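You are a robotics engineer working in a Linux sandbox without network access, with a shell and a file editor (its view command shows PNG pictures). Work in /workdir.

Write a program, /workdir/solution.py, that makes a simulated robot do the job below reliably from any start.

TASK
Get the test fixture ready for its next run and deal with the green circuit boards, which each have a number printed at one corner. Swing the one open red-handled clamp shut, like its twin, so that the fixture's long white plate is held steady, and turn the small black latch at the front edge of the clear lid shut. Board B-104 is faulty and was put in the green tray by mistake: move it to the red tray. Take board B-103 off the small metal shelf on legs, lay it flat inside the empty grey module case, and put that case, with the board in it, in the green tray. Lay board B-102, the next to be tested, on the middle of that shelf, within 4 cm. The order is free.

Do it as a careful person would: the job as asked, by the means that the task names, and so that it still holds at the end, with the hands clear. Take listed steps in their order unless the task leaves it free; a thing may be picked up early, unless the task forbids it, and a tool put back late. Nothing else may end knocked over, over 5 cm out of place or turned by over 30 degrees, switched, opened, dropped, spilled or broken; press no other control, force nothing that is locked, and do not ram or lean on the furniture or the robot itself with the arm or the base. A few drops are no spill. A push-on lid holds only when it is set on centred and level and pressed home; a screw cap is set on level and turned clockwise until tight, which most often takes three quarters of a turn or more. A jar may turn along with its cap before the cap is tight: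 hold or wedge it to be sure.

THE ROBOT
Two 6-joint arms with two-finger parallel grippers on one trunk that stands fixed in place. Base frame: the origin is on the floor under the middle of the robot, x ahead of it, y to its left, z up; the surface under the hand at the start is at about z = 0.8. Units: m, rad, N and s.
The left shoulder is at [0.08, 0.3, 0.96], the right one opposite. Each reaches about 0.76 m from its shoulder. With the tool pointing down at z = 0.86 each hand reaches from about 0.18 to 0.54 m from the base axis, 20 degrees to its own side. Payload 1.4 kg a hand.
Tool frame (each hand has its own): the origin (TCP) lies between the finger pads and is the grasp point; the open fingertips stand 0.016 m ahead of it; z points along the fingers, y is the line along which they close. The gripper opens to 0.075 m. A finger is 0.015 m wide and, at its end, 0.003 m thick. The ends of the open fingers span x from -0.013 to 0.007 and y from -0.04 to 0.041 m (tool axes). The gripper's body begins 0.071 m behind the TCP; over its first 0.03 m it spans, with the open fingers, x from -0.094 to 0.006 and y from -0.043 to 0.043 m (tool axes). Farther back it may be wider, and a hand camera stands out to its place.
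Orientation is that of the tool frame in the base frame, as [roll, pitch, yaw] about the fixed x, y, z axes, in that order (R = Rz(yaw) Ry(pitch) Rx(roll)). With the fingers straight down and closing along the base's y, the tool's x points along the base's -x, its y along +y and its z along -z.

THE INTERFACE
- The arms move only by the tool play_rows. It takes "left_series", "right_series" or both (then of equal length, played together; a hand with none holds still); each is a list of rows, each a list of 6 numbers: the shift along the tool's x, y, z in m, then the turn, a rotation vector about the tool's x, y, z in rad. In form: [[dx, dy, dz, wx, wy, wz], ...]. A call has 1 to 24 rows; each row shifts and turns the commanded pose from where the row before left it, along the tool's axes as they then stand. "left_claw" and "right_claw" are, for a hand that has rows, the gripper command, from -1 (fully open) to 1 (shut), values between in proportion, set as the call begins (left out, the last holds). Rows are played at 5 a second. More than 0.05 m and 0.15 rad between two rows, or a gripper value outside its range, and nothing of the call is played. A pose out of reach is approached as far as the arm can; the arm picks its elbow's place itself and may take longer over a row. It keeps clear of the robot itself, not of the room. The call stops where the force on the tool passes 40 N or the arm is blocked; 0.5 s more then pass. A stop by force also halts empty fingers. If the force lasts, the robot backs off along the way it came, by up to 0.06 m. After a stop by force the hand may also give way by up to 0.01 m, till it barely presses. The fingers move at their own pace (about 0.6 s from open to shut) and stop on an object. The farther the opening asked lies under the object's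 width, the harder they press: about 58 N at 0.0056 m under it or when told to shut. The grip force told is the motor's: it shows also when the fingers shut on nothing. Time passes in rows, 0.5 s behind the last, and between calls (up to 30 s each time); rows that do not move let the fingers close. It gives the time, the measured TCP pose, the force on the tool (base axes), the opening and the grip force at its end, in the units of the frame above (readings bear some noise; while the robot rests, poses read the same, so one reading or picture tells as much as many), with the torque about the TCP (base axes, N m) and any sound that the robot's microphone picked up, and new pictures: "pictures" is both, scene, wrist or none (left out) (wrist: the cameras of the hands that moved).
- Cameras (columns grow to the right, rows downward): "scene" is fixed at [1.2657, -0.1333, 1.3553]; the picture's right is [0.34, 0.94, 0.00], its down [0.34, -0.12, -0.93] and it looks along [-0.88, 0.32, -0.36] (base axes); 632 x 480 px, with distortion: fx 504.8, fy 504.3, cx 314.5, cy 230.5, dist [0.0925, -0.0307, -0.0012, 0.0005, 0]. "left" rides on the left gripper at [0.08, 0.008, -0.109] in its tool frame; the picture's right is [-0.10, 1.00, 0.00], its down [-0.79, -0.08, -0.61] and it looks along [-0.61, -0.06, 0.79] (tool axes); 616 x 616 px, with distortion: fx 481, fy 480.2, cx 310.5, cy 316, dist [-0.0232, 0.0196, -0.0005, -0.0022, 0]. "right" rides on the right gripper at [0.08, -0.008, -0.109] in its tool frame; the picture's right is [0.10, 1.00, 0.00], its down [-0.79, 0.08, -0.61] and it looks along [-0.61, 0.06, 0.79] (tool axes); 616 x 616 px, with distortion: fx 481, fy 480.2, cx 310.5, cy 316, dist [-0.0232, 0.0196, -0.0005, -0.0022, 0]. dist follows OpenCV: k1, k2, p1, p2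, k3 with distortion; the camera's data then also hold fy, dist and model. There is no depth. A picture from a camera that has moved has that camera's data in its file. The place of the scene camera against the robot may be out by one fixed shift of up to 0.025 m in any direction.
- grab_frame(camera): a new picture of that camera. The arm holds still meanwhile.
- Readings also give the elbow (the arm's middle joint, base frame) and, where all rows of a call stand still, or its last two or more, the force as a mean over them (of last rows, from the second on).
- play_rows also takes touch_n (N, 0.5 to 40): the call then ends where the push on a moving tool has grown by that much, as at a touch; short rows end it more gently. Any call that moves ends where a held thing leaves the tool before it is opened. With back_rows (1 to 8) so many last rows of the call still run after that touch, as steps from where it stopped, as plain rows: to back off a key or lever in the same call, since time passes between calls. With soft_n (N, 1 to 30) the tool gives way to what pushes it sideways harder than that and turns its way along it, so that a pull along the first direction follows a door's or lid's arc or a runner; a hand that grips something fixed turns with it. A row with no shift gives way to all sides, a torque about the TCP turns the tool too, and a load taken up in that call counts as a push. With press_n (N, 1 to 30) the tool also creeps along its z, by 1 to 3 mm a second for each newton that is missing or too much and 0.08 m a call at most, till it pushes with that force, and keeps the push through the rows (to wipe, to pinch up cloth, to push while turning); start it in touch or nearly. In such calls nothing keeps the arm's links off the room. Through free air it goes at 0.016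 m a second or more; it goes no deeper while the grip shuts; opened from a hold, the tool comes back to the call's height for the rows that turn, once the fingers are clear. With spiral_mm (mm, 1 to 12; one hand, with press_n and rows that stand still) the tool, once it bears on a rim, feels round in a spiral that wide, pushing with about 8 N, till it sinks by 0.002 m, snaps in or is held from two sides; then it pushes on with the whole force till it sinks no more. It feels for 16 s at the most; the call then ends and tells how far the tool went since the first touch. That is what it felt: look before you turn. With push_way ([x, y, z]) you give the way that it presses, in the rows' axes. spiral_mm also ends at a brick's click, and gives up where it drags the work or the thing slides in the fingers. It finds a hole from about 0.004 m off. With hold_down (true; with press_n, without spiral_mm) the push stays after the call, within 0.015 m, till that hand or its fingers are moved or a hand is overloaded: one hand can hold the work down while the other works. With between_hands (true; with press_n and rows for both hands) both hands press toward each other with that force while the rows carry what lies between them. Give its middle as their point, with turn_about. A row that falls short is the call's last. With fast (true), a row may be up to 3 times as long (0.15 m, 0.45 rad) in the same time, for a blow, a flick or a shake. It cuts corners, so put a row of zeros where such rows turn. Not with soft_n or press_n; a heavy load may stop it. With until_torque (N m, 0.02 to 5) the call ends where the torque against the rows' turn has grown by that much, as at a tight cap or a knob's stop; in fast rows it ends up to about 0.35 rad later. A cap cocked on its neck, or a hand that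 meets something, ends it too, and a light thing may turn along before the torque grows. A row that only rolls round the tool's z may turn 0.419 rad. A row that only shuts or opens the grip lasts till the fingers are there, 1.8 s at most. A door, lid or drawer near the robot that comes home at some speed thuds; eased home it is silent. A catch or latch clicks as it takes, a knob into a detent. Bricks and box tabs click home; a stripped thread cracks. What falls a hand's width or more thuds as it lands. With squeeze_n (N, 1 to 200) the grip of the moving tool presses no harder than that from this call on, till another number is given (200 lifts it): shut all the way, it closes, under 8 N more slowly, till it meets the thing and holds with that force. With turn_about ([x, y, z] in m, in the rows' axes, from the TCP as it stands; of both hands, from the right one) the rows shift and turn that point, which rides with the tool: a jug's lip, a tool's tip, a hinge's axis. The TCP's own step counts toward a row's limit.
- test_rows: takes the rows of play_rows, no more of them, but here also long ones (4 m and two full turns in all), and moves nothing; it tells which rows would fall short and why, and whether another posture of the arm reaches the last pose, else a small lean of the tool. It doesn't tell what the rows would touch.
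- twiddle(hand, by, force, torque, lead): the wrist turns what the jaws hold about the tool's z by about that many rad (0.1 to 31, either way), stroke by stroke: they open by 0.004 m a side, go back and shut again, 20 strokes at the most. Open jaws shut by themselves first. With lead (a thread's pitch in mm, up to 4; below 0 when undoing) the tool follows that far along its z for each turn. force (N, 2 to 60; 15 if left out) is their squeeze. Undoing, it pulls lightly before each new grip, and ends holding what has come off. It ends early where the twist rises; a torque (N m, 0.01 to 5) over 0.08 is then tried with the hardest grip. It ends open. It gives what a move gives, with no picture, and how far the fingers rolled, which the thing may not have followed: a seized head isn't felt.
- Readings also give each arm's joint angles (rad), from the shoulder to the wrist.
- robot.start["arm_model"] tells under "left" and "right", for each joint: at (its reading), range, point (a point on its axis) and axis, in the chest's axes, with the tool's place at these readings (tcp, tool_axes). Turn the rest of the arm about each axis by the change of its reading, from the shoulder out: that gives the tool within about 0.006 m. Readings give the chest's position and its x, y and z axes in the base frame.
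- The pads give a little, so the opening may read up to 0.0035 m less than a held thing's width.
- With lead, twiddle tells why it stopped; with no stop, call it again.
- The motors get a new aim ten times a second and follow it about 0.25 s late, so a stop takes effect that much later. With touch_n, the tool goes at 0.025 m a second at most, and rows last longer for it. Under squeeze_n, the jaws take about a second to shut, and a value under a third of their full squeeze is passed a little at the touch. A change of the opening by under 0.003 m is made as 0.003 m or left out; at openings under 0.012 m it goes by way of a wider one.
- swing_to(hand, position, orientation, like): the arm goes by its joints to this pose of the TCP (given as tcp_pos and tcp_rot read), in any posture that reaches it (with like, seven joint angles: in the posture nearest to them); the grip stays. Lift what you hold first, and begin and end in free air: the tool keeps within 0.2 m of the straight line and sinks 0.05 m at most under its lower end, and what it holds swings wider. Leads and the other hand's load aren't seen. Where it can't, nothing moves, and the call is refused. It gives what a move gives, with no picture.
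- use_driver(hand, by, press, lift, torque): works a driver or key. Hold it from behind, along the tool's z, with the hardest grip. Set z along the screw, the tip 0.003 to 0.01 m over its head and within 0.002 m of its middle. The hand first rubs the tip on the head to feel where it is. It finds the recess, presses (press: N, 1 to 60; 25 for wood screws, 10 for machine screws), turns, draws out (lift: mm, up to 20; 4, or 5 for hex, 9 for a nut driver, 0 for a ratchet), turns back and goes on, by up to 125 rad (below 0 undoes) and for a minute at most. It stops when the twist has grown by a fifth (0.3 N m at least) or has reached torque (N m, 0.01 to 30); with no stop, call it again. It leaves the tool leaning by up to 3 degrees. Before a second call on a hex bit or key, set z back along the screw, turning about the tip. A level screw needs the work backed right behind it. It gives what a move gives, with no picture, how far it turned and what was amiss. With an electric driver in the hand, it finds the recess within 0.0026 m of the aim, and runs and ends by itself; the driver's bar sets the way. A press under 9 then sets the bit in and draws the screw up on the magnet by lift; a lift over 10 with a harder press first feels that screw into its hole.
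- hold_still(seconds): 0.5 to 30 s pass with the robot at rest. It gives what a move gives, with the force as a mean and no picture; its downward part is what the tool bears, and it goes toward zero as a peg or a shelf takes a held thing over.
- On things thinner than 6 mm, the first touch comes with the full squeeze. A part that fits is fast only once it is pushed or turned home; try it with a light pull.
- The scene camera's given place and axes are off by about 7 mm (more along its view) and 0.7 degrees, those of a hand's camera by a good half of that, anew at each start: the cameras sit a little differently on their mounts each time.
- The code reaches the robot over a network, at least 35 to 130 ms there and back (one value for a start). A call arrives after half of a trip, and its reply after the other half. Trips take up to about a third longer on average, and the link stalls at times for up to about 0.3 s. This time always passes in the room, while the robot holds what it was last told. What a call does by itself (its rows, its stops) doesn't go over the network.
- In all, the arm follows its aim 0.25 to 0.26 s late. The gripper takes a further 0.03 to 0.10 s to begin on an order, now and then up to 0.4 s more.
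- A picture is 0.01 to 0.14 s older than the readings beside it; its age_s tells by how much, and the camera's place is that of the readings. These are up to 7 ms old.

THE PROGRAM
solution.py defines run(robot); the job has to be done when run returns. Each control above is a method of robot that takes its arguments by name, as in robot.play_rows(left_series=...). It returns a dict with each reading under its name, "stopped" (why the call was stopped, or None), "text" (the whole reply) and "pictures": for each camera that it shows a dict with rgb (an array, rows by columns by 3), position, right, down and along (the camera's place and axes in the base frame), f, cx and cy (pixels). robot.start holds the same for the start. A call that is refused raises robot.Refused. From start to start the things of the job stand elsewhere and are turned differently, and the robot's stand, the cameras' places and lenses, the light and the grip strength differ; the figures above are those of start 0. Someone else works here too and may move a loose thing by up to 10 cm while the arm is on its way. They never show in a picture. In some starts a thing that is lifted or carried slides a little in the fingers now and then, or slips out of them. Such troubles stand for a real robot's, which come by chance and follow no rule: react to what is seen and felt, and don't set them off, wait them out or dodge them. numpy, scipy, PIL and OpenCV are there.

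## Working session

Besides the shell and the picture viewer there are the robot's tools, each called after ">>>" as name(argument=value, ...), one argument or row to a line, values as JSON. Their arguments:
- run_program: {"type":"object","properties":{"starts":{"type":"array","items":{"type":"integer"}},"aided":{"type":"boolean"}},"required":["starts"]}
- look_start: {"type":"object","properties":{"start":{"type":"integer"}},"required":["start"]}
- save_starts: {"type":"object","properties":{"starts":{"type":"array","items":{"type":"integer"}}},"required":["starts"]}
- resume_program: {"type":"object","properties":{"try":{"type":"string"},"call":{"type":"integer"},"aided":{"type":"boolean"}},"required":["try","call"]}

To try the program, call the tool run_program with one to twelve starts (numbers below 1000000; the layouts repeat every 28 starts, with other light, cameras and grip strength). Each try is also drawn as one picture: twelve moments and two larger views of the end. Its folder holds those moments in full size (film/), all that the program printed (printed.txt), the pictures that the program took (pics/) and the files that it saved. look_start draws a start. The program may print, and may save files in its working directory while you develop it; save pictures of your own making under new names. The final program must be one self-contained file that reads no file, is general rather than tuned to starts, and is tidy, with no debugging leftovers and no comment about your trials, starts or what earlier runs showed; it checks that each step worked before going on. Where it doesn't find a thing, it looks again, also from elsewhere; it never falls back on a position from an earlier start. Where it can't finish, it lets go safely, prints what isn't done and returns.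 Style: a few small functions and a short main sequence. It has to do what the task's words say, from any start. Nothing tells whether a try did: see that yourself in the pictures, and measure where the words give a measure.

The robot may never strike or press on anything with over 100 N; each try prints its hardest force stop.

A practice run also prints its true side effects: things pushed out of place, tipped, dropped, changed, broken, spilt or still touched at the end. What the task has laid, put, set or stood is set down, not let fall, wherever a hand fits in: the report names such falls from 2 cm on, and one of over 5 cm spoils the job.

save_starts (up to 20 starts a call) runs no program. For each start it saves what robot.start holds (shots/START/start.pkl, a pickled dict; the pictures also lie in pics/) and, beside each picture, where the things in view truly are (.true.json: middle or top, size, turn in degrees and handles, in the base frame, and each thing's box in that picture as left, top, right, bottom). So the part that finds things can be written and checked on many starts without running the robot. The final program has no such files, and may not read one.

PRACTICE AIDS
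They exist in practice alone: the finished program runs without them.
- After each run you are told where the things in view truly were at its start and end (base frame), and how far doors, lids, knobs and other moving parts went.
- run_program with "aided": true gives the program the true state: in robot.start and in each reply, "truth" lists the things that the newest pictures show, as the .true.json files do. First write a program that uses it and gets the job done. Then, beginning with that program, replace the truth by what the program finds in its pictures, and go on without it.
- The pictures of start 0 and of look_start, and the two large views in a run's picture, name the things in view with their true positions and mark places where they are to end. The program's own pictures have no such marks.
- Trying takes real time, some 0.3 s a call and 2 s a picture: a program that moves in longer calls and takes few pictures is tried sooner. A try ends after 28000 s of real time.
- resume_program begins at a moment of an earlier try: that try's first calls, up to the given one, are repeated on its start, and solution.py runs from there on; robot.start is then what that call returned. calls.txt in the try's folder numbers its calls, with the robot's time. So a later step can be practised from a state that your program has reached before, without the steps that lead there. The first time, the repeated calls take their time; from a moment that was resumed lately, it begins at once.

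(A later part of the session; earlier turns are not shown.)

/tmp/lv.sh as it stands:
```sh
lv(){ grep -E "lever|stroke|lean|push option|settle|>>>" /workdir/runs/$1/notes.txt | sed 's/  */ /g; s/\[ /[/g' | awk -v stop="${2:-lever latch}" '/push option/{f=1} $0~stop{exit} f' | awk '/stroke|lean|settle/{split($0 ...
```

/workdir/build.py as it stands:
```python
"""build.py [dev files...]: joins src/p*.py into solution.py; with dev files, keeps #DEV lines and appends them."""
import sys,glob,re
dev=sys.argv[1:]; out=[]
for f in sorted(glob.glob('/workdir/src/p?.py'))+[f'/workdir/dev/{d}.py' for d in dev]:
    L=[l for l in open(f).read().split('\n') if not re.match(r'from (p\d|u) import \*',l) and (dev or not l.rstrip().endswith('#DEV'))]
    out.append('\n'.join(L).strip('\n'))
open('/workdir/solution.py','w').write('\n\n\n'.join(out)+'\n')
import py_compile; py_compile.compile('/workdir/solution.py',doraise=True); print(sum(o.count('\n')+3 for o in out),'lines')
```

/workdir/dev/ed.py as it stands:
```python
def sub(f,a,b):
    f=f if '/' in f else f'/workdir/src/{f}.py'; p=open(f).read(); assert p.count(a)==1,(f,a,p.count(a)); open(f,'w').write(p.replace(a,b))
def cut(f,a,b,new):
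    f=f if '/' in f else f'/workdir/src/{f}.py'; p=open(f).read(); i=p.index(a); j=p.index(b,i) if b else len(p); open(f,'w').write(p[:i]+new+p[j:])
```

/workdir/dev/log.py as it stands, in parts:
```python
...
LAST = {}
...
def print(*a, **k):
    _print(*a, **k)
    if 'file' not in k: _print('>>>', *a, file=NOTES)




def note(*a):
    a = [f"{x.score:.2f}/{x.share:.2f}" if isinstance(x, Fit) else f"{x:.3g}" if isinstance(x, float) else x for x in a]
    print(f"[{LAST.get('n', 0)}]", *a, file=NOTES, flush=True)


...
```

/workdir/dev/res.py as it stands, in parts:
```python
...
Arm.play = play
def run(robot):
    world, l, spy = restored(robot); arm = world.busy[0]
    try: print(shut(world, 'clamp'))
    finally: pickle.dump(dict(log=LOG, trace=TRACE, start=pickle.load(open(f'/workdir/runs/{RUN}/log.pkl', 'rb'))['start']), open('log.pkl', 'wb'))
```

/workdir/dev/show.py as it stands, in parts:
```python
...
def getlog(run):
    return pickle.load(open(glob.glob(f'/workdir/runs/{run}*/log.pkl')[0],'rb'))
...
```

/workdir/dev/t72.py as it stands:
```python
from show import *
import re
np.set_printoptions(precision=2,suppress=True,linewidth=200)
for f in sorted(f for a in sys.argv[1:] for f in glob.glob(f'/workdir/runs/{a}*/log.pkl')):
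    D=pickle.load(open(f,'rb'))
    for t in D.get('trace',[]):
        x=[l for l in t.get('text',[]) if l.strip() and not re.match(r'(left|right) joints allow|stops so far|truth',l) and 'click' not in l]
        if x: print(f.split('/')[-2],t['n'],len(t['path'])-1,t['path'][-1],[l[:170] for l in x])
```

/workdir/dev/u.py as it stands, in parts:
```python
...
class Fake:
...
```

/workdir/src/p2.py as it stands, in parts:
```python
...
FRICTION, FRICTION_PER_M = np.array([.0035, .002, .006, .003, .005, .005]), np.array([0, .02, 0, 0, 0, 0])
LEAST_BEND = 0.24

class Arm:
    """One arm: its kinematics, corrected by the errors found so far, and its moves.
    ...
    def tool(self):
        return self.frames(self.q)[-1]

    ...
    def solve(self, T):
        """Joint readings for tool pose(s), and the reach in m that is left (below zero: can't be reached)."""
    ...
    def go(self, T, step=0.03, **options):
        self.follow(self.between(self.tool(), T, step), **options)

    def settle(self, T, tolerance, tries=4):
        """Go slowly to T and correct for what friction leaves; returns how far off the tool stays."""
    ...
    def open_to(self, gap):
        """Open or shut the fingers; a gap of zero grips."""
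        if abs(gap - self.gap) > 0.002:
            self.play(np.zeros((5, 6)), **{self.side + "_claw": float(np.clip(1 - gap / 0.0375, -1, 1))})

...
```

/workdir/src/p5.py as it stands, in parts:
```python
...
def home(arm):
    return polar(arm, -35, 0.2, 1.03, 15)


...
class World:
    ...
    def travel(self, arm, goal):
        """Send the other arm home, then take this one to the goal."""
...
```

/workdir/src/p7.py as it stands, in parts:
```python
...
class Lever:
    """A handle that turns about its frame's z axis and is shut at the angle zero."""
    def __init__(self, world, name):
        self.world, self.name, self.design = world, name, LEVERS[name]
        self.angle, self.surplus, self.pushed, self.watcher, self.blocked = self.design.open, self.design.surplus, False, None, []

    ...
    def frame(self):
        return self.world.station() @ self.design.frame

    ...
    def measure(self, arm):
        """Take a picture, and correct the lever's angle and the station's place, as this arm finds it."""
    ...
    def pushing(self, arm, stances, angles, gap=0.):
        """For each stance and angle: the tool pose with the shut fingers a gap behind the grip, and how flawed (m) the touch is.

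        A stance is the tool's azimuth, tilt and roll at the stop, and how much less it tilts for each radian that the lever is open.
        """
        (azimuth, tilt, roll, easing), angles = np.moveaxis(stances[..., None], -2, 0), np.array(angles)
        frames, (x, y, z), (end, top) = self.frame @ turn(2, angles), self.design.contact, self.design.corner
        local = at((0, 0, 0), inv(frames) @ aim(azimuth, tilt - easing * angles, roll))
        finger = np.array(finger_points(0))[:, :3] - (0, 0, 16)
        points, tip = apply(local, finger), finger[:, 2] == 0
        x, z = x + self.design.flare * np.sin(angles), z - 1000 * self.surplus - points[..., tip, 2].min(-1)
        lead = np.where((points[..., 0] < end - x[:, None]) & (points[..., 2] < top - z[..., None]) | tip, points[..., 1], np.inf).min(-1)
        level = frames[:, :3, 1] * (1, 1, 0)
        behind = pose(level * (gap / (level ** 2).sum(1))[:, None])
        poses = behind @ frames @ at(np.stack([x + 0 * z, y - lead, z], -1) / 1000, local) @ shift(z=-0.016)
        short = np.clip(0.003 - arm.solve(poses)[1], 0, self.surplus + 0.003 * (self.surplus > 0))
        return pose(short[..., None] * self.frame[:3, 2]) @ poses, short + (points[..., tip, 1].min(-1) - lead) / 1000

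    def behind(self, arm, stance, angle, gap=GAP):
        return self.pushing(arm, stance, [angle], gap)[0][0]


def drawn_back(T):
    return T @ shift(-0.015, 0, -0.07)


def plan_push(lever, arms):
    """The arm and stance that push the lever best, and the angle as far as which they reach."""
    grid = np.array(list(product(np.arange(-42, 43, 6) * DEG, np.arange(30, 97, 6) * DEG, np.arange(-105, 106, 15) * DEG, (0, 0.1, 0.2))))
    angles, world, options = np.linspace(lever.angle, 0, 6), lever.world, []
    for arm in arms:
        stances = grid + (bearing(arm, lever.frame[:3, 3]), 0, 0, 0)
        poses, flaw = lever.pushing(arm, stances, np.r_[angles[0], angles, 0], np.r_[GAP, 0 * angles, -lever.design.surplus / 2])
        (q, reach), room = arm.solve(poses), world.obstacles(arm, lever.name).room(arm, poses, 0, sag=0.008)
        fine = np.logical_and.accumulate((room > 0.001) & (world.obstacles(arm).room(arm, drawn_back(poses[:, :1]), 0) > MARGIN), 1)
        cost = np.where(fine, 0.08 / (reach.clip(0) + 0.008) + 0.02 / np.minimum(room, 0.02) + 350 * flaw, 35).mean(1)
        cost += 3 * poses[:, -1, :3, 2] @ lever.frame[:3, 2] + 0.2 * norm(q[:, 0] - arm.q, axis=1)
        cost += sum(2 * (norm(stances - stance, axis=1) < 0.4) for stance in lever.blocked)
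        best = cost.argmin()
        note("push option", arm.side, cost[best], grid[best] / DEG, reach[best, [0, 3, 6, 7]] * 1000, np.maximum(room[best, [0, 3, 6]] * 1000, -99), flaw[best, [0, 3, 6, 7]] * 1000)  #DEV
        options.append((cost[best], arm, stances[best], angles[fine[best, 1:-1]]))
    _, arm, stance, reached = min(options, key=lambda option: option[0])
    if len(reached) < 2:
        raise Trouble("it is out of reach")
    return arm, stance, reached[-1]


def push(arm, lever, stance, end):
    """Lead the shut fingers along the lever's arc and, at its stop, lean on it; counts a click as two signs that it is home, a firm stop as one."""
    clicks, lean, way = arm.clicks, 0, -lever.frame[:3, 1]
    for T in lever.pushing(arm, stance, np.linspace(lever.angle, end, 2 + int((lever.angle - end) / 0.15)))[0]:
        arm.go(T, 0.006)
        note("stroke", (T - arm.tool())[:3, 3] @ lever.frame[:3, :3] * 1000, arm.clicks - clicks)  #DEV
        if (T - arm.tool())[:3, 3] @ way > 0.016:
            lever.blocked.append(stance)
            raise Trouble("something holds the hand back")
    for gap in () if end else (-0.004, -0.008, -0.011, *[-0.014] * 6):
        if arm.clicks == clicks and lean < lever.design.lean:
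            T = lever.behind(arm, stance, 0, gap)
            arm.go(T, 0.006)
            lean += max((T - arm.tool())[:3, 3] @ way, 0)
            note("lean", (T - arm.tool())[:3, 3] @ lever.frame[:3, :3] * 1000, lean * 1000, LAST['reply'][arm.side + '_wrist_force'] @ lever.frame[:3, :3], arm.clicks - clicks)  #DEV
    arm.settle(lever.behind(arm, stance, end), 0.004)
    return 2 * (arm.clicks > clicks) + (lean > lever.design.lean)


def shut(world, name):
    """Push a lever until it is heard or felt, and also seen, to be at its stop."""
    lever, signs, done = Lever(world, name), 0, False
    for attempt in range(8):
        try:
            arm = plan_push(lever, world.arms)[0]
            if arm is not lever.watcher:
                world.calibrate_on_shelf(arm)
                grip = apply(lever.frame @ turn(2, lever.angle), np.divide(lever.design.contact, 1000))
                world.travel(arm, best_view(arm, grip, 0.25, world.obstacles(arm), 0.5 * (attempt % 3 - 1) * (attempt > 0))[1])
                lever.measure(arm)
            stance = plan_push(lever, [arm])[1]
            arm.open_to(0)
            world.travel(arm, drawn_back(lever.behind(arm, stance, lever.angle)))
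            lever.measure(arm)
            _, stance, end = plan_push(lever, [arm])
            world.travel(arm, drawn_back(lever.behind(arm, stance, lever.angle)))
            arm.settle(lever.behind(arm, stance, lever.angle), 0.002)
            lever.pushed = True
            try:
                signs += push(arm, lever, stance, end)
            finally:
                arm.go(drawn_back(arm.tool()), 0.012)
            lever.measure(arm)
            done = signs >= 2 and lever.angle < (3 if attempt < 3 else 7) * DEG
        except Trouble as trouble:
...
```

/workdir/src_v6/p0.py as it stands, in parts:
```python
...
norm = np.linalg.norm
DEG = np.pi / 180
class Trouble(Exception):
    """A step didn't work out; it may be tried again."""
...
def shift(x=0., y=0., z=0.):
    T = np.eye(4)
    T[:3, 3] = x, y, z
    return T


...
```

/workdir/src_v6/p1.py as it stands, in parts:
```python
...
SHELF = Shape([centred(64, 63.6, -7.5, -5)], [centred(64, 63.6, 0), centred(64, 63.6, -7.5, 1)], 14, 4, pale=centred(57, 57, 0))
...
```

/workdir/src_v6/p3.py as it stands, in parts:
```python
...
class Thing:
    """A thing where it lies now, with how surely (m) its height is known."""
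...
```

```bash
cd /workdir && PYTHONPATH=dev python3 - <<'E'
from ed import *
sub('p7','short = np.clip(0.003 - arm.solve(poses)[1], 0, self.surplus + 0.003 * (self.surplus > 0))','short = np.clip(0.004 - arm.solve(poses)[1], 0, self.surplus)')
sub('p7','self.watcher, self.blocked =','self.watcher, self.failed =')
sub('p7','cost += sum(2 * (norm(stances - stance, axis=1) < 0.4) for stance in lever.blocked)','cost += sum(penalty * (norm(stances - stance, axis=1) < 0.4) for stance, penalty in lever.failed)')
cut('p7','def push(','def shut(','''def push(arm, lever, stance, end):
    """Lead the shut fingers along the lever's arc, as far as the angle end."""
    for T in lever.pushing(arm, stance, np.linspace(lever.angle, end, 2 + int((lever.angle - end) / 0.15)))[0]:
        arm.go(T, 0.006)
        note("stroke", (T - arm.tool())[:3, 3] @ lever.frame[:3, :3] * 1000, arm.clicks)  #DEV
        if (arm.tool() - T)[:3, 3] @ lever.frame[:3, 1] > 0.016:
            lever.failed.append((stance, 2))
            raise Trouble("something holds the hand back")


def press_home(arm, lever, stance, clicks):
    """Lean on the lever at its stop; counts a click as two signs that it is home, a firm stop as one. With none, aim deeper next time."""
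    lean = 0
    for gap in -0.004, -0.008, -0.011, *[-0.014] * 6:
        T, heard = lever.behind(arm, stance, 0, gap), arm.clicks > clicks
        arm.go(T, 0.006)
        lean += max((arm.tool() - T)[:3, 3] @ lever.frame[:3, 1], 0)
        note("lean", (T - arm.tool())[:3, 3] @ lever.frame[:3, :3] * 1000, lean * 1000, LAST['reply'][arm.side + '_wrist_force'] @ lever.frame[:3, :3], arm.clicks - clicks)  #DEV
        if heard or lean > lever.design.lean:
            break
    signs = 2 * (arm.clicks > clicks) + (lean > lever.design.lean)
    if not signs:
        lever.failed.append((stance, 0.5))
        lever.surplus = min(1.4 * lever.surplus, 0.03)
    return signs


def stroke(world, arm, lever):
    """Come up behind the lever, push it and draw back; returns the signs that it is home."""
    arm.open_to(0)
    for last in False, True:
        _, stance, end = plan_push(lever, [arm])
        world.travel(arm, drawn_back(lever.behind(arm, stance, lever.angle)))
        if not last:
            lever.measure(arm)
    clicks, lever.pushed = arm.clicks, True
    try:
        arm.settle(lever.behind(arm, stance, lever.angle), 0.002)
        push(arm, lever, stance, end)
        clear = lever.behind(arm, stance, end)
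        signs = 0 if end else press_home(arm, lever, stance, clicks)
        arm.settle(clear, 0.004)
    finally:
        arm.go(drawn_back(arm.tool()), 0.012)
    return signs


''')
cut('p7','''            stance = plan_push(lever, [arm])[1]
            arm.open_to(0)''','''            lever.measure(arm)
            done''','''            signs += stroke(world, arm, lever)
''')
cut('p7','''    arm.open_to(0)
    for last in''','''    clicks, lever.pushed''','''    arm.open_to(0)
    world.travel(arm, drawn_back(lever.behind(arm, plan_push(lever, [arm])[1], lever.angle)))
    lever.measure(arm)
    _, stance, end = plan_push(lever, [arm])
    world.travel(arm, drawn_back(lever.behind(arm, stance, lever.angle)))
''')
E
sed -n '/^def stroke/,$p' src/p7.py; python3 build.py log res
```

```text
def stroke(world, arm, lever):
    """Come up behind the lever, push it and draw back; returns the signs that it is home."""
    arm.open_to(0)
    world.travel(arm, drawn_back(lever.behind(arm, plan_push(lever, [arm])[1], lever.angle)))
    lever.measure(arm)
    _, stance, end = plan_push(lever, [arm])
    world.travel(arm, drawn_back(lever.behind(arm, stance, lever.angle)))
    clicks, lever.pushed = arm.clicks, True
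    try:
        arm.settle(lever.behind(arm, stance, lever.angle), 0.002)
        push(arm, lever, stance, end)
        clear = lever.behind(arm, stance, end)
        signs = 0 if end else press_home(arm, lever, stance, clicks)
        arm.settle(clear, 0.004)
    finally:
        arm.go(drawn_back(arm.tool()), 0.012)
    return signs


def shut(world, name):
    """Push a lever until it is heard or felt, and also seen, to be at its stop."""
    lever, signs, done = Lever(world, name), 0, False
    for attempt in range(8):
        try:
            arm = plan_push(lever, world.arms)[0]
            if arm is not lever.watcher:
                world.calibrate_on_shelf(arm)
                grip = apply(lever.frame @ turn(2, lever.angle), np.divide(lever.design.contact, 1000))
                world.travel(arm, best_view(arm, grip, 0.25, world.obstacles(arm), 0.5 * (attempt % 3 - 1) * (attempt > 0))[1])
                lever.measure(arm)
            signs += stroke(world, arm, lever)
            lever.measure(arm)
            done = signs >= 2 and lever.angle < (3 if attempt < 3 else 7) * DEG
        except Trouble as trouble:
            print(f"{name}: {trouble}")
            lever.watcher = None
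        if done:
            break
    world.drift = np.zeros(3)
    return done
1469 lines
```

>>> resume_program(
  try="022_start132",
  call=154,
  aided=true,
)

```text
start 132: the program ran to its end; ended at 712 s after 205 calls; force stops 0; side effects: none; picture: runs/033_start132/film.png
truly, at the start (base frame, m): console-side clamp lever middle [0.78, 0.091, 0.932], turned to 58.0 degrees (shut 0.0, open 58.0); lid latch middle [0.677, -0.366, 0.936], turned to 90.0 degrees (shut 0.0, open 90.0); circuit board middle [0.4, -0.33, 0.813], turned 90.0 degrees; circuit board middle [0.566, -0.064, 0.97], turned 128.0 degrees; grey module case middle [0.425, -0.153, 0.807], turned -62.0 degrees; green tray top [0.4, -0.33, 0.803], turned 90.0 degrees; circuit board middle [0.277, -0.139, 0.809], turned -101.0 degrees; pick-off shelf top [0.59, -0.074, 0.961], turned 90.0 degrees; pass tray middle [0.4, -0.33, 0.811], turned 90.0 degrees; emergency stop button middle [0.51, 0.335, 0.886], slid to 0.0 (shut 0.0, open 0.008); flash button middle [0.502, 0.248, 0.835], slid to -0.0 (shut 0.0, open 0.004); programming plug middle [0.5, 0.195, 0.847], turned 90.0 degrees; reset button middle [0.505, 0.425, 0.867], slid to -0.0 (shut 0.0, open 0.004); start button middle [0.505, 0.465, 0.867], slid to -0.0 (shut 0.0, open 0.004); reject tray middle [0.34, 0.106, 0.811], turned -112.0 degrees; module cover middle [0.32, 0.5, 0.818], turned 90.0 degrees
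truly, at the end (base frame, m): console-side clamp lever middle [0.78, 0.045, 0.955], turned to 1.9 degrees (shut 0.0, open 58.0); lid latch middle [0.677, -0.366, 0.936], turned to 90.0 degrees (shut 0.0, open 90.0); circuit board middle [0.335, 0.111, 0.813], turned 157.0 degrees; circuit board middle [0.396, -0.332, 0.815], turned 0.0 degrees; grey module case middle [0.403, -0.331, 0.811], turned -90.0 degrees; green tray top [0.4, -0.33, 0.803], turned 90.0 degrees; circuit board middle [0.277, -0.139, 0.809], turned -101.0 degrees; pick-off shelf top [0.59, -0.074, 0.961], turned 90.0 degrees; console-side clamp arm middle [0.78, 0.023, 0.915], turned to 0.2 degrees (shut 0.0, open 90.0); programming lead middle [0.622, 0.123, 0.813]; module cover middle [0.57, 0.085, 0.818], turned 93.0 degrees; air valve lever middle [0.82, 0.284, 0.933], turned to 0.0 degrees (shut 0.0, open 90.0); electronics module middle [0.562, 0.085, 0.81], turned 93.0 degrees; programming plug middle [0.5, 0.195, 0.847], turned 90.0 degrees; flash button middle [0.502, 0.248, 0.835], slid to -0.0 (shut 0.0, open 0.004); pass tray middle [0.4, -0.33, 0.811], turned 90.0 degrees
truly, parts that move: console-side clamp lever turns from 0 (shut) to 58 (open) degrees: 58 at the start, 1.9 to 58 on the way, 1.9 at the end; lid latch turns from 0 (shut) to 90 (open) degrees: 90 at the start, 90 to 90 on the way, 90 at the end; emergency stop button slides from 0 (shut) to 8 (open) mm: 0 at the start, 0 to 0 on the way, 0 at the end; flash button slides from 0 (shut) to 4 (open) mm: -0 at the start, -0 to -0 on the way, -0 at the end; reset button slides from 0 (shut) to 4 (open) mm: -0 at the start, -0 to -0 on the way, -0 at the end; start button slides from 0 (shut) to 4 (open) mm: -0 at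 the start, -0 to -0 on the way, -0 at the end; console-side clamp arm turns from 0 (shut) to 90 (open) degrees: 88 at the start, 0.2 to 88 on the way, 0.2 at the end; air regulator knob turns from 0 (shut) to 270 (open) degrees: 225 at the start, 225 to 225 on the way, 225 at the end
False
```

```bash
cd /workdir && . /tmp/lv.sh; lv 033_start132
```

```text
[1] push option left 3.77 [18 84 -105 11] [18 17 10 7] [18 30 7] [9 3 0 0]
[7] lever clamp 0.649 58 [-0 -3 -4] #2 TRUE 58 err [19 -5 -4]
[7] push option left 5.82 [18 84 -105 11] [16 10 3 3] [18 30 6] [9 3 3 5]
[10] lever clamp 0.478 58 [-0 -1 0] #3 TRUE 58 err [19 -7 -3]
[10] push option left 5.75 [18 84 -105 11] [16 10 3 3] [18 29 6 ] [9 3 3 6 ]
[12]se[1 -1 -1] se[-0 -0 -7] se[-0 -0 -7] se[0 0 0] st[3 2 1] st[15 -2 -0] st[9 -3 0] st[-0 1 1] st[-1 -2 2] st[-2 -2 2] st[1 -1 1] st[-1 1 -2] le[-0 -0 0] le[14 -1 0] le[1 -0 -1] le[0 1 0] le[-3 0 -1 ] le[1 0 -0] le[1 0 0] le[-8 -0 -1] le[-1 0 0] se[-1 -1 2] 
[35] lever clamp 0.643 12 [-0 0 1 ] #4 TRUE 10 err [19 -6 -2]
[35] push option left 6 [-12 96 60 0] [7 4 3 3] [22 22 16] [1 2 5 7]
[35] push option left 6 [-12 96 60 0] [7 4 3 3] [22 22 16] [1 2 5 7]
[39] lever clamp 0.595 12 [7 1 -0] #5 TRUE 10 err [26 -4 -2]
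[39] push option left 9.05 [-12 96 60 0] [3 3 3 3] [21 22 17] [5 9 12 14]
[42]se[-0 -1 -9] se[-1 -1 13] se[0 -1 8] se[0 -0 1] st[-8 1 -0] st[-4 1 -0] st[0 0 -1] le[6 1 0] le[-4 3 -2] le[3 -0 -1] le[8 1 -0] le[-10 0 -1] le[1 1 0] le[-10 0 -1] le[2 1 -1 ] le[2 1 -1] se[0 -1 -4] se[-0 -0 4] se[-0 1 1] 
[62] lever clamp 0.598 2 [0 0 0] #6 TRUE 1 err [27 -4 -2]
[62] push option left 13 [-12 96 60 11] [3 3 3 3 ] [24 18 17] [18 20 21 23]
[62] push option left 13 [-12 96 60 11] [3 3 3 3 ] [24 18 17] [18 20 21 23]
[64] lever clamp 0.601 0 [1 0 -0] #7 TRUE 1 err [28 -3 -2]
[64] push option left 14 [-12 96 60 0] [3 3 3 3 ] [22 18 18 ] [20 22 22 24]
[67]se[-0 -0 -12] se[-1 0 7] se[1 -0 0] st[-7 2 -3] st[-2 1 0] le[2 -0 -1] le[2 1 -0] le[7 1 -0] le[3 -0 -1] le[11 0 -0] le[11 -0 -1] le[4 0 0] le[-35 -1 -4] le[3 0 0] se[-1 -2 5] se[-0 1 -7] se[1 1 -17] se[-1 1 -4] 
[86] lever clamp 0 2 [-0 -1 0] #8 TRUE 1 err [28 -4 -1]
[86] push option left 14 [-18 84 105 0] [3 3 3 2] [20 14 14 ] [21 23 23 25]
[86] push option left 14 [-18 84 105 0] [3 3 3 2] [20 14 14 ] [21 23 23 25]
[88] lever clamp 0.657 0 [-3 5 -0] #9 TRUE 1 err [25 0 -2]
[88] push option left 13 [-18 96 60 0] [3 3 3 3] [23 23 23] [16 18 18 20]
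[91]se[-0 -1 -15] se[-0 -1 -0] st[-4 0 -2] st[-0 1 1 ] le[-10 -1 -1] le[13 2 -1 ] le[-1 -1 0] le[-1 0 -0] le[-11 -0 -1] le[-0 0 -0] le[-0 0 -1] le[-4 1 -0] le[0 0 -2 ] se[-0 -0 -9] se[0 -0 13] se[-0 0 -9] se[0 0 13] 
[110] lever clamp 0.628 0 [2 -3 0] #10 TRUE 1 err [27 -2 -2]
[110] push option left 14 [-18 84 105 0] [3 3 3 3 ] [16 12 12] [19 21 21 23]
[110] push option left 14 [-18 84 105 0] [3 3 3 3 ] [16 12 12] [19 21 21 23]
[112] lever clamp 0.652 0 [-2 1 -2] #11 TRUE 1 err [25 -0 -4]
[112] push option left 13 [-18 84 105 0] [3 3 3 3] [15 10 10] [17 19 19 21]
[115]se[0 -1 -28] se[-3 -0 11 ] se[1 -1 -4] se[-2 -0 14] st[-3 1 0] st[0 0 0] le[-8 -1 -1] le[-0 2 -1] le[6 -1 -0] le[-25 1 0] le[11 0 -3 ] le[18 1 0] le[0 1 -1] le[13 0 -2] le[-15 1 0] se[-2 0 -21 ] se[-0 1 1] 
[134] lever clamp 0.671 0 [0 2 2 ] #12 TRUE 1 err [26 1 -2]
[134] push option left 13 [-18 96 60 0] [3 3 3 3] [23 23 23] [16 18 18 20]
[134] push option left 13 [-18 96 60 0] [3 3 3 3] [23 23 23] [16 18 18 20]
[136] lever clamp 0.614 0 [2 -2 1] #13 TRUE 1 err [28 -1 -1]
[136] push option left 15 [-18 84 105 0] [3 3 3 3 ] [17 12 12] [20 22 22 24]
[139]se[0 -2 -23] se[-2 -1 7] se[-0 -1 0] st[-5 2 -2] st[-3 1 -0] le[-11 -1 -1] le[-6 1 -0] le[2 0 -2] le[22 0 0] le[-12 -0 -1] le[1 0 -0] le[3 0 -0] le[-0 -0 -1] le[7 0 0] se[-0 -3 -0] 
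[156] lever clamp 0.638 0 [-2 2 -3] #14 TRUE 1 err [25 1 -4]
[156] push option left 13 [-18 96 60 0] [3 3 3 3] [23 23 23] [16 18 18 20]
[156] push option left 13 [-18 96 60 0] [3 3 3 3] [23 23 23] [16 18 18 20]
[158] lever clamp 0.599 0 [3 -3 1] #15 TRUE 1 err [29 -2 -3]
[158] push option left 15 [-18 96 60 0] [3 3 3 3] [21 23 23] [20 22 22 24]
[161]se[-0 -2 -22] se[-1 -1 -3 ] se[0 -1 -5] se[-2 -0 18] st[-8 1 -1] st[-2 1 0] le[-7 -0 -2] le[-2 0 0 ] le[-2 -0 -1] le[-0 -0 -0] le[-9 0 -1] le[-7 1 -0] le[1 1 -1] le[4 1 -0] le[5 0 -2] se[-2 -2 23] se[0 -0 3] 
[180] lever clamp 0.603 0 [-0 0 0] #16 TRUE 1 err [28 -2 -2]
[180] push option left 15 [6 90 -60 0] [3 3 3 2] [11 12 12] [23 25 25 27]
[180] push option left 15 [6 90 -60 0] [3 3 3 2] [11 12 12] [23 25 25 27]
[182] lever clamp 0.526 2 [-0 3 -0] #17 TRUE 1 err [27 1 -3]
[182] push option left 14 [6 84 -105 0] [3 3 3 3] [20 13 12] [20 22 23 25 ]
[185]se[0 -0 -19] se[-2 -0 1] se[0 -1 -8] se[-1 -1 -1 ] st[4 1 0] st[-7 -2 -2] le[30 0 1] le[-19 -0 -3] le[-2 0 0] le[-3 -0 -2] le[0 0 0] le[0 1 -1] le[-10 1 -1] le[2 0 0] le[-14 0 -3] se[1 -0 -25] se[-1 -1 6] se[0 1 -4] se[-1 1 -1] 
[205] lever clamp 0.493 0 [-4 -0 0] #18 TRUE 1 err [22 0 -2]
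>>> False
```

```bash
cd /workdir && . /tmp/lv.sh; for r in 026_start140 026_start143 026_start148 026_start163 022_start135 022_start136; do echo == $r; lv $r | grep -v "push option" | grep -E "CLICK|TRUE [0-9] " | sed -E 's/^.*(st\[[^s]*st\[[^s]*le\[)/..\1/' | cut -c1-230; grep "lever clamp" runs/$r/notes.txt | tail -1 | grep -o "TRUE [0-9.]*"; done; grep -o '"name": "console-side clamp lever"[^}]*' shots/0/pics/*left*.true.json | head -1 | cut -c1-600
```

```text
== 026_start140
..st[-0 2 -0] st[-1 -6 0] le[-1 -9 0] le[-0 -12 0] le[-2 -12 0 ]CLICK se[1 -7 1] se[0 -7 0] se[0 -7 1] se[-0 -5 2 ] 
TRUE 
== 026_start143
..st[-4 -1 -0] st[-11 2 -1] le[5 -1 1] le[-9 -2 0] le[-3 -1 -0]CLICK se[-0 1 4] se[0 1 -5] se[0 1 1] 
[214] lever clamp 0.138 2 [-5 5 -29] #68 TRUE 1 err [-11 14 -31]
[220] lever clamp 0.689 2 [0 0 -5 ] #71 TRUE 1 err [-3 9 -4]
[222] lever clamp 0.535 4 [4 -3 -0 ] #72 TRUE 1 err [1 5 -4]
[242] lever clamp 0.227 -4 [2 -4 -16] #73 TRUE 0 err [4 0 -21]
[250] lever clamp 0.735 0 [-1 1 -0] #76 TRUE 0 err [-9 3 -0]
[253] lever clamp 0.632 0 [-4 -3 2] #77 TRUE 0 err [-13 -0 1]
TRUE 
== 026_start148
..st[-0 2 -0] st[2 -6 -0] le[2 -9 1] le[1 -9 2 ]CLICK se[-1 -7 -0] se[-1 -6 -0] se[-0 -3 1] se[0 -0 4] 
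TRUE 
== 026_start163
..st[-12 -3 1] st[-5 -5 1] le[-4 -5 2]CLICK se[-1 -5 -4] se[-2 -3 -6] se[-0 0 1] 
TRUE 
== 022_start135
..st[-3 0 0] st[-2 -6 1] le[-0 -8 3] le[-1 -10 4 ]CLICK se[-0 -7 2] se[-1 -5 2] se[-1 -2 1] 
TRUE 
== 022_start136
..st[-3 0 0] st[-4 -5 1] le[-2 -8 2] le[-3 -9 3]CLICK se[-0 -6 4] se[-0 -4 3] se[-1 -4 3 ] se[-1 -2 1] 
TRUE 
"name": "console-side clamp lever", "centre": [0.78, 0.391, 0.932], "handles": [[0.78, 0.406, 0.941]], "moves": "turns", "axis": [-1.0, 0.0, 0.0], "pivot": [0.78, 0.346, 0.9], "now": 58.0, "shut_open": [0.0, 58.0]
```

```bash
cd /workdir && for r in runs/02[0126]_* runs/01[78]_* runs/033*; do [ -f $r/notes.txt ] && echo $(basename $r) $(grep -E "lever clamp|lean|stroke" $r/notes.txt | awk '/lever clamp/{match($0,/TRUE [0-9.-]+/); if(RSTART) printf "%s ", substr($0,RSTART+5,RLENGTH-5); c=0} /lean|stroke/{ if($NF==1&&!c){printf "CLICK "; c=1}}' | cut -c1-100); done; ./py dev/t72.py 033 | cut -c1-200 | head
```

```text
021_start118 58.0 58.0 CLICK -0.0 CLICK
021_start121 58.0 58.0 CLICK -0.0 CLICK
021_start127 58.0 58.0 CLICK -0.0 CLICK
021_start128 58.0 58.0 CLICK -0.0 CLICK
021_start132 58.0 58.0 58.0 58.0 58.0 58.0 58.0 58.0 58.0 58.0 58.0 58.0 58.0 58.0 58.0 58.0 CLICK
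021_start133 58.0 58.0 CLICK -0.0 CLICK
022_start115 58.0 58.0 11.5 11.5 CLICK -0.0 CLICK
022_start132 58.0 58.0 25.0 25.0 25.0 9.9 9.9 9.9 8.9 8.9 8.9 1.8 1.8 1.8 1.8 1.8 1.8 1.8 1.8 1.8 1.8 1.8 1.8 1.8
022_start134 58.0 58.0 CLICK -0.0 CLICK
022_start135 58.0 58.0 CLICK -0.0 CLICK
022_start136 58.0 58.0 CLICK -0.0 CLICK
022_start139 58.0 58.0 CLICK -0.0 CLICK
026_start140 58.0 58.0 CLICK -0.0 CLICK
026_start143 58.0 58.0 CLICK 1.8 1.8 1.8 0.0 0.0 0.0 -0.0 CLICK
026_start148 58.0 58.0 CLICK -0.0 CLICK
026_start163 58.0 58.0 CLICK -0.0 CLICK
017_start28 58.0 58.0 CLICK -0.0 CLICK
017_start36 58.0 58.0 CLICK -0.0 CLICK
017_start38 58.0 58.0 CLICK -0.0 CLICK
017_start41 58.0 58.0 CLICK -0.0 CLICK
017_start45 58.0 58.0 CLICK -0.0 CLICK
017_start53 58.0 58.0 CLICK -0.0 CLICK
018_start53 58.0 58.0 CLICK -0.0 CLICK
018_start61 58.0 58.0 CLICK -0.0 CLICK
018_start70 58.0 58.0 CLICK -0.0 CLICK
018_start74 58.0 58.0 CLICK -0.0 CLICK
018_start75 58.0 58.0 CLICK -0.0 CLICK
018_start82 58.0 58.0 CLICK -0.0 CLICK
033_start132 58.0 58.0 10.8 10.8 1.9 1.9 1.9 1.9 1.9 1.9 1.9 1.9 1.9 1.9 1.9 1.9 1.9
```

```bash
cd /workdir && PYTHONPATH=dev python3 - <<'E'
from ed import *
cut('p7','def press_home(','def stroke(','''def press_home(arm, lever, stance, clicks):
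    """Lean on the lever at its stop; returns the signs that it is home: a click, and a firm stop. With none, aim deeper next time."""
    lean = 0
    for gap in -0.004, -0.008, -0.011, *[-0.014] * 6:
        T, enough = lever.behind(arm, stance, 0, gap), lever.design.lean * (0.2 if arm.clicks > clicks else 1)
        arm.go(T, 0.006)
        lean += max((arm.tool() - T)[:3, 3] @ lever.frame[:3, 1], 0)
        note("lean", (T - arm.tool())[:3, 3] @ lever.frame[:3, :3] * 1000, lean * 1000, LAST['reply'][arm.side + '_wrist_force'] @ lever.frame[:3, :3], arm.clicks - clicks)  #DEV
        if lean > enough:
            return 1 + (arm.clicks > clicks)
    lever.failed.append((stance, 0.5))
    lever.surplus = min(1.4 * lever.surplus, 0.03)
    return int(arm.clicks > clicks)


''')
sub('p7','returns the signs that it is home: a click, and a firm stop. With none, aim deeper next time.','returns the signs that it is home: a click, and a firm stop. If it met no stop, aim deeper next time.')
sub('p7','arm.settle(clear, 0.004)','arm.settle(clear, 0.004, 6)')
E
sed -i 's/^def run(robot):$/LEAST_BEND = 0.37\ndef run(robot):/' dev/res.py; python3 build.py log res; sed -i '/^LEAST_BEND = 0.37/d' dev/res.py
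```

```text
1468 lines
```

>>> resume_program(
  try="022_start132",
  call=154,
  aided=true,
)

```text
start 132: the program ran to its end; ended at 685 s after 223 calls; force stops 0; side effects: none; picture: runs/034_start132/film.png
truly, at the start (base frame, m): console-side clamp lever middle [0.78, 0.091, 0.932], turned to 58.0 degrees (shut 0.0, open 58.0); lid latch middle [0.677, -0.366, 0.936], turned to 90.0 degrees (shut 0.0, open 90.0); circuit board middle [0.4, -0.33, 0.813], turned 90.0 degrees; circuit board middle [0.566, -0.064, 0.97], turned 128.0 degrees; grey module case middle [0.425, -0.153, 0.807], turned -62.0 degrees; green tray top [0.4, -0.33, 0.803], turned 90.0 degrees; circuit board middle [0.277, -0.139, 0.809], turned -101.0 degrees; pick-off shelf top [0.59, -0.074, 0.961], turned 90.0 degrees; pass tray middle [0.4, -0.33, 0.811], turned 90.0 degrees; emergency stop button middle [0.51, 0.335, 0.886], slid to 0.0 (shut 0.0, open 0.008); flash button middle [0.502, 0.248, 0.835], slid to -0.0 (shut 0.0, open 0.004); programming plug middle [0.5, 0.195, 0.847], turned 90.0 degrees; reset button middle [0.505, 0.425, 0.867], slid to -0.0 (shut 0.0, open 0.004); start button middle [0.505, 0.465, 0.867], slid to -0.0 (shut 0.0, open 0.004); reject tray middle [0.34, 0.106, 0.811], turned -112.0 degrees; module cover middle [0.32, 0.5, 0.818], turned 90.0 degrees
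truly, at the end (base frame, m): console-side clamp lever middle [0.78, 0.045, 0.955], turned to 1.8 degrees (shut 0.0, open 58.0); lid latch middle [0.677, -0.366, 0.936], turned to 90.0 degrees (shut 0.0, open 90.0); circuit board middle [0.335, 0.111, 0.813], turned 157.0 degrees; circuit board middle [0.396, -0.332, 0.815], turned 0.0 degrees; grey module case middle [0.403, -0.331, 0.811], turned -90.0 degrees; green tray top [0.4, -0.33, 0.803], turned 90.0 degrees; circuit board middle [0.277, -0.139, 0.809], turned -101.0 degrees; pick-off shelf top [0.59, -0.074, 0.961], turned 90.0 degrees; console-side clamp arm middle [0.78, 0.023, 0.915], turned to 0.2 degrees (shut 0.0, open 90.0); programming lead middle [0.622, 0.123, 0.813]; module cover middle [0.57, 0.085, 0.818], turned 93.0 degrees; air valve lever middle [0.82, 0.284, 0.933], turned to 0.0 degrees (shut 0.0, open 90.0); electronics module middle [0.562, 0.085, 0.81], turned 93.0 degrees; programming plug middle [0.5, 0.195, 0.847], turned 90.0 degrees; flash button middle [0.502, 0.248, 0.835], slid to -0.0 (shut 0.0, open 0.004); pass tray middle [0.4, -0.33, 0.811], turned 90.0 degrees
truly, parts that move: console-side clamp lever turns from 0 (shut) to 58 (open) degrees: 58 at the start, 1.7 to 58 on the way, 1.8 at the end; lid latch turns from 0 (shut) to 90 (open) degrees: 90 at the start, 90 to 90 on the way, 90 at the end; emergency stop button slides from 0 (shut) to 8 (open) mm: 0 at the start, 0 to 0 on the way, 0 at the end; flash button slides from 0 (shut) to 4 (open) mm: -0 at the start, -0 to -0 on the way, -0 at the end; reset button slides from 0 (shut) to 4 (open) mm: -0 at the start, -0 to -0 on the way, -0 at the end; start button slides from 0 (shut) to 4 (open) mm: -0 at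 the start, -0 to -0 on the way, -0 at the end; console-side clamp arm turns from 0 (shut) to 90 (open) degrees: 88 at the start, 0.2 to 88 on the way, 0.2 at the end; air regulator knob turns from 0 (shut) to 270 (open) degrees: 225 at the start, 225 to 225 on the way, 225 at the end
False
```

```bash
cd /workdir && . /tmp/lv.sh; lv 034_start132 | uniq | head -24
```

```text
[1] push option left 3.76 [18 84 -105 11] [18 17 10 7] [18 30 7] [9 3 0 0]
[7] lever clamp 0.651 58 [-0 -1 -3] #2 TRUE 58 err [20 -5 -3]
[7] push option left 5.88 [-12 84 90 11] [11 8 3 3] [22 33 7] [4 3 2 4]
[10] lever clamp 0.58 58 [0 1 0] #3 TRUE 58 err [21 -4 -2]
[10] push option left 5.81 [-12 84 90 11] [11 8 3 3] [22 34 7] [4 3 3 5]
[12]se[2 -1 1] se[-2 -0 -9] se[-0 -0 -11] se[-1 -0 -11] st[14 0 0] st[19 -0 -2 ] st[12 -2 -1] st[5 -0 -0] st[0 -0 -0] st[1 -1 -1] st[-3 -1 -3] st[5 -1 -4] le[4 -1 -5] le[0 -0 -4] le[-1 -0 -6] le[0 -4 -3] le[4 -1 -5] le[1 -1 -5] le[-5 -0 -4] le[-2 -0 -5] le[4 -0 -4] se[-4 -1 -1] se[-4 1 -2] se[-2 1 -3] se[-4 2 3] se[-3 1 5] se[-3 3 -6] 
[40] lever clamp 0.617 4 [0 0 0] #4 TRUE 1 err [22 -4 -2]
[40] push option left 7.87 [-12 96 60 11] [3 3 3 3] [26 20 17] [3 6 7 9]
[42] lever clamp 0.603 4 [5 -4 0 ] #5 TRUE 1 err [27 -8 -2]
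[42] push option left 10 [-12 96 60 5] [3 3 3 3] [23 22 20] [10 13 14 16]
[44]se[-4 -0 1] se[-4 1 -4] se[-6 0 -4] se[-3 3 0] st[-5 -1 -6] st[-5 -1 -5] le[2 -0 -5] le[4 -2 -7] le[-6 -0 -5] le[-0 0 -7] le[-0 1 -5] le[-0 -2 -4] le[-1 -2 -5] le[1 -3 -4] le[-0 -3 -5] se[-4 -0 0] se[-5 3 -4] se[-4 1 2 ] se[-5 1 3 ] se[-5 -0 5] se[-5 0 -1 ] 
[66] lever clamp 0.594 2 [1 -1 2] #6 TRUE 1 err [29 -9 0 ]
[66] push option left 14 [-12 96 60 0] [3 3 3 2] [21 22 21] [21 24 24 26]
[68] lever clamp 0.597 4 [-1 -1 -1] #7 TRUE 1 err [28 -11 -1]
[68] push option left 14 [-12 96 60 0] [3 3 3 2] [21 22 21] [20 23 23 26]
[70]se[-4 -0 -0] se[-6 0 -4] se[-4 2 -1] se[-5 2 1] st[-0 0 -5] st[-3 0 -6] le[-1 -0 -5] le[3 -0 -5] le[-1 -2 -4] le[-1 -0 -6] le[0 -0 -4] le[5 -2 -7] le[-0 -1 -4] le[-1 -2 -6] le[-3 -1 -4] se[-5 1 -6] se[-6 1 -1] se[-5 2 -1] se[-3 2 5] se[-6 5 -10] se[-5 1 18] 
[92] lever clamp 0.56 4 [-1 2 1] #8 TRUE 1 err [26 -8 -0]
[92] push option left 14 [-18 90 90 11] [3 3 3 3 ] [19 14 12] [18 20 21 23]
[94] lever clamp 0.622 4 [-1 1 -2] #9 TRUE 1 err [25 -7 -2]
[94] push option left 13 [-18 90 90 11] [3 3 3 3] [18 12 11] [16 19 19 21]
[96]se[-4 0 10 ] se[-5 0 -4] se[-6 -0 -3] se[-5 1 -0] st[1 0 -4] st[1 -1 -6] le[3 -1 -4] le[3 -0 -6] le[-1 -2 -4] le[3 -2 -7] le[3 -1 -5] le[1 -1 -5] le[0 -0 -5] le[2 -0 -6] le[0 -1 -5] se[-5 -0 0] se[-5 1 -0] se[-4 1 -0] se[-4 3 0] se[-3 2 -1] se[-5 3 -2] 
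[118] lever clamp 0.603 2 [-0 3 -0] #10 TRUE 1 err [24 -3 -3 ]
[118] push option left 13 [-18 96 60 11] [3 3 3 3] [22 23 22] [16 18 19 21]
[120] lever clamp 0.607 0 [3 -2 2 ] #11 TRUE 1 err [27 -6 -1 ]
```

```bash
cd /workdir && cat > dev/t73.py <<'E'
from show import *
import p7,time
from p7 import *
np.set_printoptions(precision=1,suppress=True,linewidth=200)
D=getlog('022_start132'); 
p7.note=lambda *a: a[2]<32 and print('   ',a[1],round(a[2],2),*a[3:])
arms=[Arm(Fake(D['start']),s) for s in('left','right')]
class W(World):
    def __init__(s,arms,things): s.arms,s.things,s.drift=arms,things,np.zeros(3)
for dx,dy in((0,-.3),(0,-.4),(.05,-.15)):
  for ex,ang in ((0,58),(0,35),(0,10),(0,2),(.01,58),(-.015,2)):
    w=W(arms,{'shelf':Thing(SHELF,shift(.59+dx+ex,.215+dy,.961))})
    print(dx,dy,ex,ang); L=Lever(w,'clamp'); L.angle=ang*DEG
    try: e=plan_push(L,arms)[2]/DEG; e and print('     end',e)
    except Trouble as e: print(e)
E
./py dev/t73.py
```

```text
0 -0.3 0 58
    left 2.71 [-18.   84.   90.   11.5] [29.8 27.7 22.4 20.2] [14.7 20.3 10.1] [4.2 2.5 0.  0. ]
0 -0.3 0 35
    left 1.58 [   6.    84.  -105.     5.7] [23.5 22.7 21.  18.9] [33.1 32.3 12. ] [0.2 0.  0.  0. ]
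0 -0.3 0 10
    left 1.49 [-18.   96.   60.    5.7] [29.9 26.5 24.4 22.3] [25.3 27.  23.6] [0.1 0.1 0.1 0.1]
0 -0.3 0 2
    left 1.58 [-18.   96.   60.   11.5] [27.3 24.8 24.4 22.3] [25.8 25.1 23.6] [0.1 0.1 0.1 0.1]
0 -0.3 0.01 58
    left 3.68 [-18.   84.   90.   11.5] [20.2 18.1 13.  10.8] [15.3 20.9  9.8] [4.2 2.6 0.1 0.1]
0 -0.3 -0.015 2
    left 0.82 [-18.   96.   60.   11.5] [41.5 39.  38.6 36.4] [25.8 25.5 24.1] [0. 0. 0. 0.]
0 -0.4 0 58
    left 9.63 [-12.   84.  105.   11.5] [ 9.4  3.8  1.5 -1.8] [ 7.  22.5 22.4] [ 2.8  4.8 15.1 15.1]
0 -0.4 0 35
    left 9.0 [-12.   90.  105.   11.5] [ 9.4  3.7  2.5 -0.8] [12.1 16.5 14. ] [ 1.   4.3 15.  15. ]
    right 14.54 [  12.   72. -105.    0.] [-1.4  3.2  3.9  5.4] [14.9 10.9  9.9] [28.5 21.3 13.7 12.5]
0 -0.4 0 10
    left 11.11 [-12.  90.  90.   0.] [ 3.5  2.9  2.2 -1.2] [25.6 19.7 18.3] [ 6.4 11.9 15.  15. ]
    right 11.04 [   6.   72. -105.    0.] [3.  3.5 3.8 4.5] [15.9 12.3 12.6] [19.1 13.3 10.3  8.1]
0 -0.4 0 2
    left 11.87 [-12.   96.   60.   11.5] [ 3.1  2.6  2.5 -0.8] [22.5 21.  19.8] [10.7 14.4 15.  15. ]
    right 10.17 [   6.   72. -105.    0.] [3.4 3.8 3.8 4.5] [13.5 12.5 12.6] [14.4 10.9 10.3  8.1]
0 -0.4 0.01 58
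    left 17.12 [-12.   84.  105.   11.5] [  3.8   3.1  -7.5 -10.8] [  8.   25.2 -99. ] [ 6.9 14.1 15.1 15.1]
     end 11.600000000000003
0 -0.4 -0.015 2
    left 6.18 [-12.   96.   60.   11.5] [7.  3.9 3.9 3.5] [26.5 26.8 25.5] [0.  0.8 1.5 4.7]
    right 5.92 [   6.   72. -105.    0.] [11.5 15.  15.6 18.4] [13.5 12.5 12.6] [8.2 8.2 8.2 8.2]
0.05 -0.15 0 58
    left 6.83 [  12.   78. -105.    0.] [7.8 6.4 4.  4. ] [10.9 23.4 13. ] [6.5 4.3 4.5 5.3]
0.05 -0.15 0 35
    left 5.2 [-12.  90.  60.   0.] [11.5 10.   7.4  6.5] [24.2 25.  16. ] [5.5 5.  4.8 4.8]
0.05 -0.15 0 10
    left 4.9 [-18.   96.   60.   11.5] [8.9 8.3 7.8 7.2] [26.  16.7 11.3] [2.2 2.2 2.2 2.2]
0.05 -0.15 0 2
    left 5.24 [-18.   96.   60.   11.5] [8.5 7.9 7.8 7.2] [17.7 12.4 11.3] [2.2 2.2 2.2 2.2]
0.05 -0.15 0.01 58
    left 10.57 [  12.   78. -105.    0.] [4.  4.  3.9 3.8] [10.8 20.  12.9] [12.6 11.8 14.4 15.2]
0.05 -0.15 -0.015 2
    left 2.31 [-18.  90.  60.   0.] [21.5 20.8 20.7 20.1] [24.7 20.4 19.8] [2.2 2.2 2.2 2.2]
```

```bash
cd /workdir && sed -i 's/^LEAST_BEND = 0.24/LEAST_BEND = 0.26/' src/p2.py && python3 build.py log && sed -n 1,200p dev/mock.py | head -30 && cat dev/sum.py
```

```text
1439 lines
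"""mock.py seed0 troubles layouts... : runs solution.py (log build not needed) on a kinematic stand-in with truth-based 'vision'"""
import sys,json,pickle,time,io,traceback,subprocess,re,glob,numpy as np
from multiprocessing import Pool
np.set_printoptions(precision=1,suppress=True,linewidth=200)
SRC='\n'.join(l for f in sorted(glob.glob('/workdir/src/p?.py')) for l in open(f).read().split('\n') if not re.match(r'from p\d import',l))
START=pickle.load(open('/workdir/runs/005_start4/log.pkl','rb'))['start']
def job(a):
    st,seed,rate=a; G={}; out=[]; notes=[]; rng=np.random.default_rng(seed*100+st)
    exec(compile(SRC,'all','exec'),G); globals().update({k:v for k,v in G.items() if not k.startswith('__')}); cv2.setNumThreads(1)
    G.update(note=lambda *a:notes.append(a),report=lambda *a:0,trace=lambda *a:0,lever_truth=lambda *a:'',print=lambda *a:out.append(' '.join(map(str,a))),LAST={'reply':{'left_wrist_force':np.zeros(3),'right_wrist_force':np.zeros(3)}})
    P={}
    for c in('scene','left','right'):
        for t in json.load(open(f'/workdir/shots/{st}/pics/000_{c}.true.json'))['things']:
            n=t['name']
            if n=='grey module case': P['case']=pose(t['centre'][:2]+[.8],[0,0,(t['yaw']+90)*DEG])@shift(-.0085)
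            if n in('pass tray','reject tray'): P['green tray' if n[0]=='p' else 'red tray']=pose(t['centre'][:2]+[.8],[0,0,(t['yaw']+90)*DEG])
            if n=='pick-off shelf': P['shelf']=shift(*t['top'])@shift(y=-.011)
            if n=='circuit board' and (t['foot_top_z'][0]>.9 or t['centre'][0]<.5): z=t['foot_top_z'][0]; P['B-103' if z>.9 else 'B-104' if z>.802 else 'B-102']=pose(t['centre'][:2]+[z],[0,0,t['yaw']*DEG])
    g=P.setdefault('green tray',pose((.4,-.03,.8),(0,0,np.pi))); P.setdefault('B-104',pose((*g[:2,3],.8034),(0,0,np.pi/2))); P.setdefault('shelf',shift(g[0,3]+.19,g[1,3]+.245,.961)); P.setdefault('B-103',P['shelf']@pose((.02,0,0),(0,0,st))); P.setdefault('red tray',pose((g[0,3]-.065,g[1,3]+.435,.8),(0,0,st)))
    if len(P)<7: return st,'missing '+str(set(P))
    S={'case':CASE,'green tray':GREEN_TRAY,'red tray':RED_TRAY,'shelf':SHELF,'B-102':BOARD,'B-103':BOARD,'B-104':BOARD}; ang={n:d.open for n,d in LEVERS.items()}
    def move(n,T):
        D=T@inv(P[n])
        for m in [m for m in P if m!=n and n not in('B-102','B-103','B-104','shelf') and S[m] in(BOARD,CASE) and norm(P[m][:3,3]-P[n][:3,3])<(.012 if n=='case' else .04)]: P[m]=D@P[m]
        P[n]=T
    def drop(n):
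        T=P[n]; z=max([.8]+[z for m,z,r in(('shelf',.961,.06),('red tray',.8034,.05),('green tray',.8034,.05),('case',P['case'][2,3]+.0018,.004)) if m!=n and norm((P[m]-T)[:2,3])<r and T[2,3]>z-.01])
        if T[2,3]-z>.004: out.append(f'(fall {n} {T[2,3]-z:.3f})')
        move(n,levelled(T,z))
    class R:
"""sum.py run [pattern]: the gist of a run's notes"""
import sys,glob,re
pat=sys.argv[2] if len(sys.argv)>2 else r'PLAN|>>>|MOVED|STOPPED|real'
for f in sorted(glob.glob(f'/workdir/runs/{sys.argv[1]}*/notes.txt')):
    print('==',f.split('/')[-2])
    for l in open(f):
        if re.search(pat,l): print(re.sub(r' +',' ',l.rstrip()).replace('[ ','[')[:int(sys.argv[3]) if len(sys.argv)>3 else 170])
```

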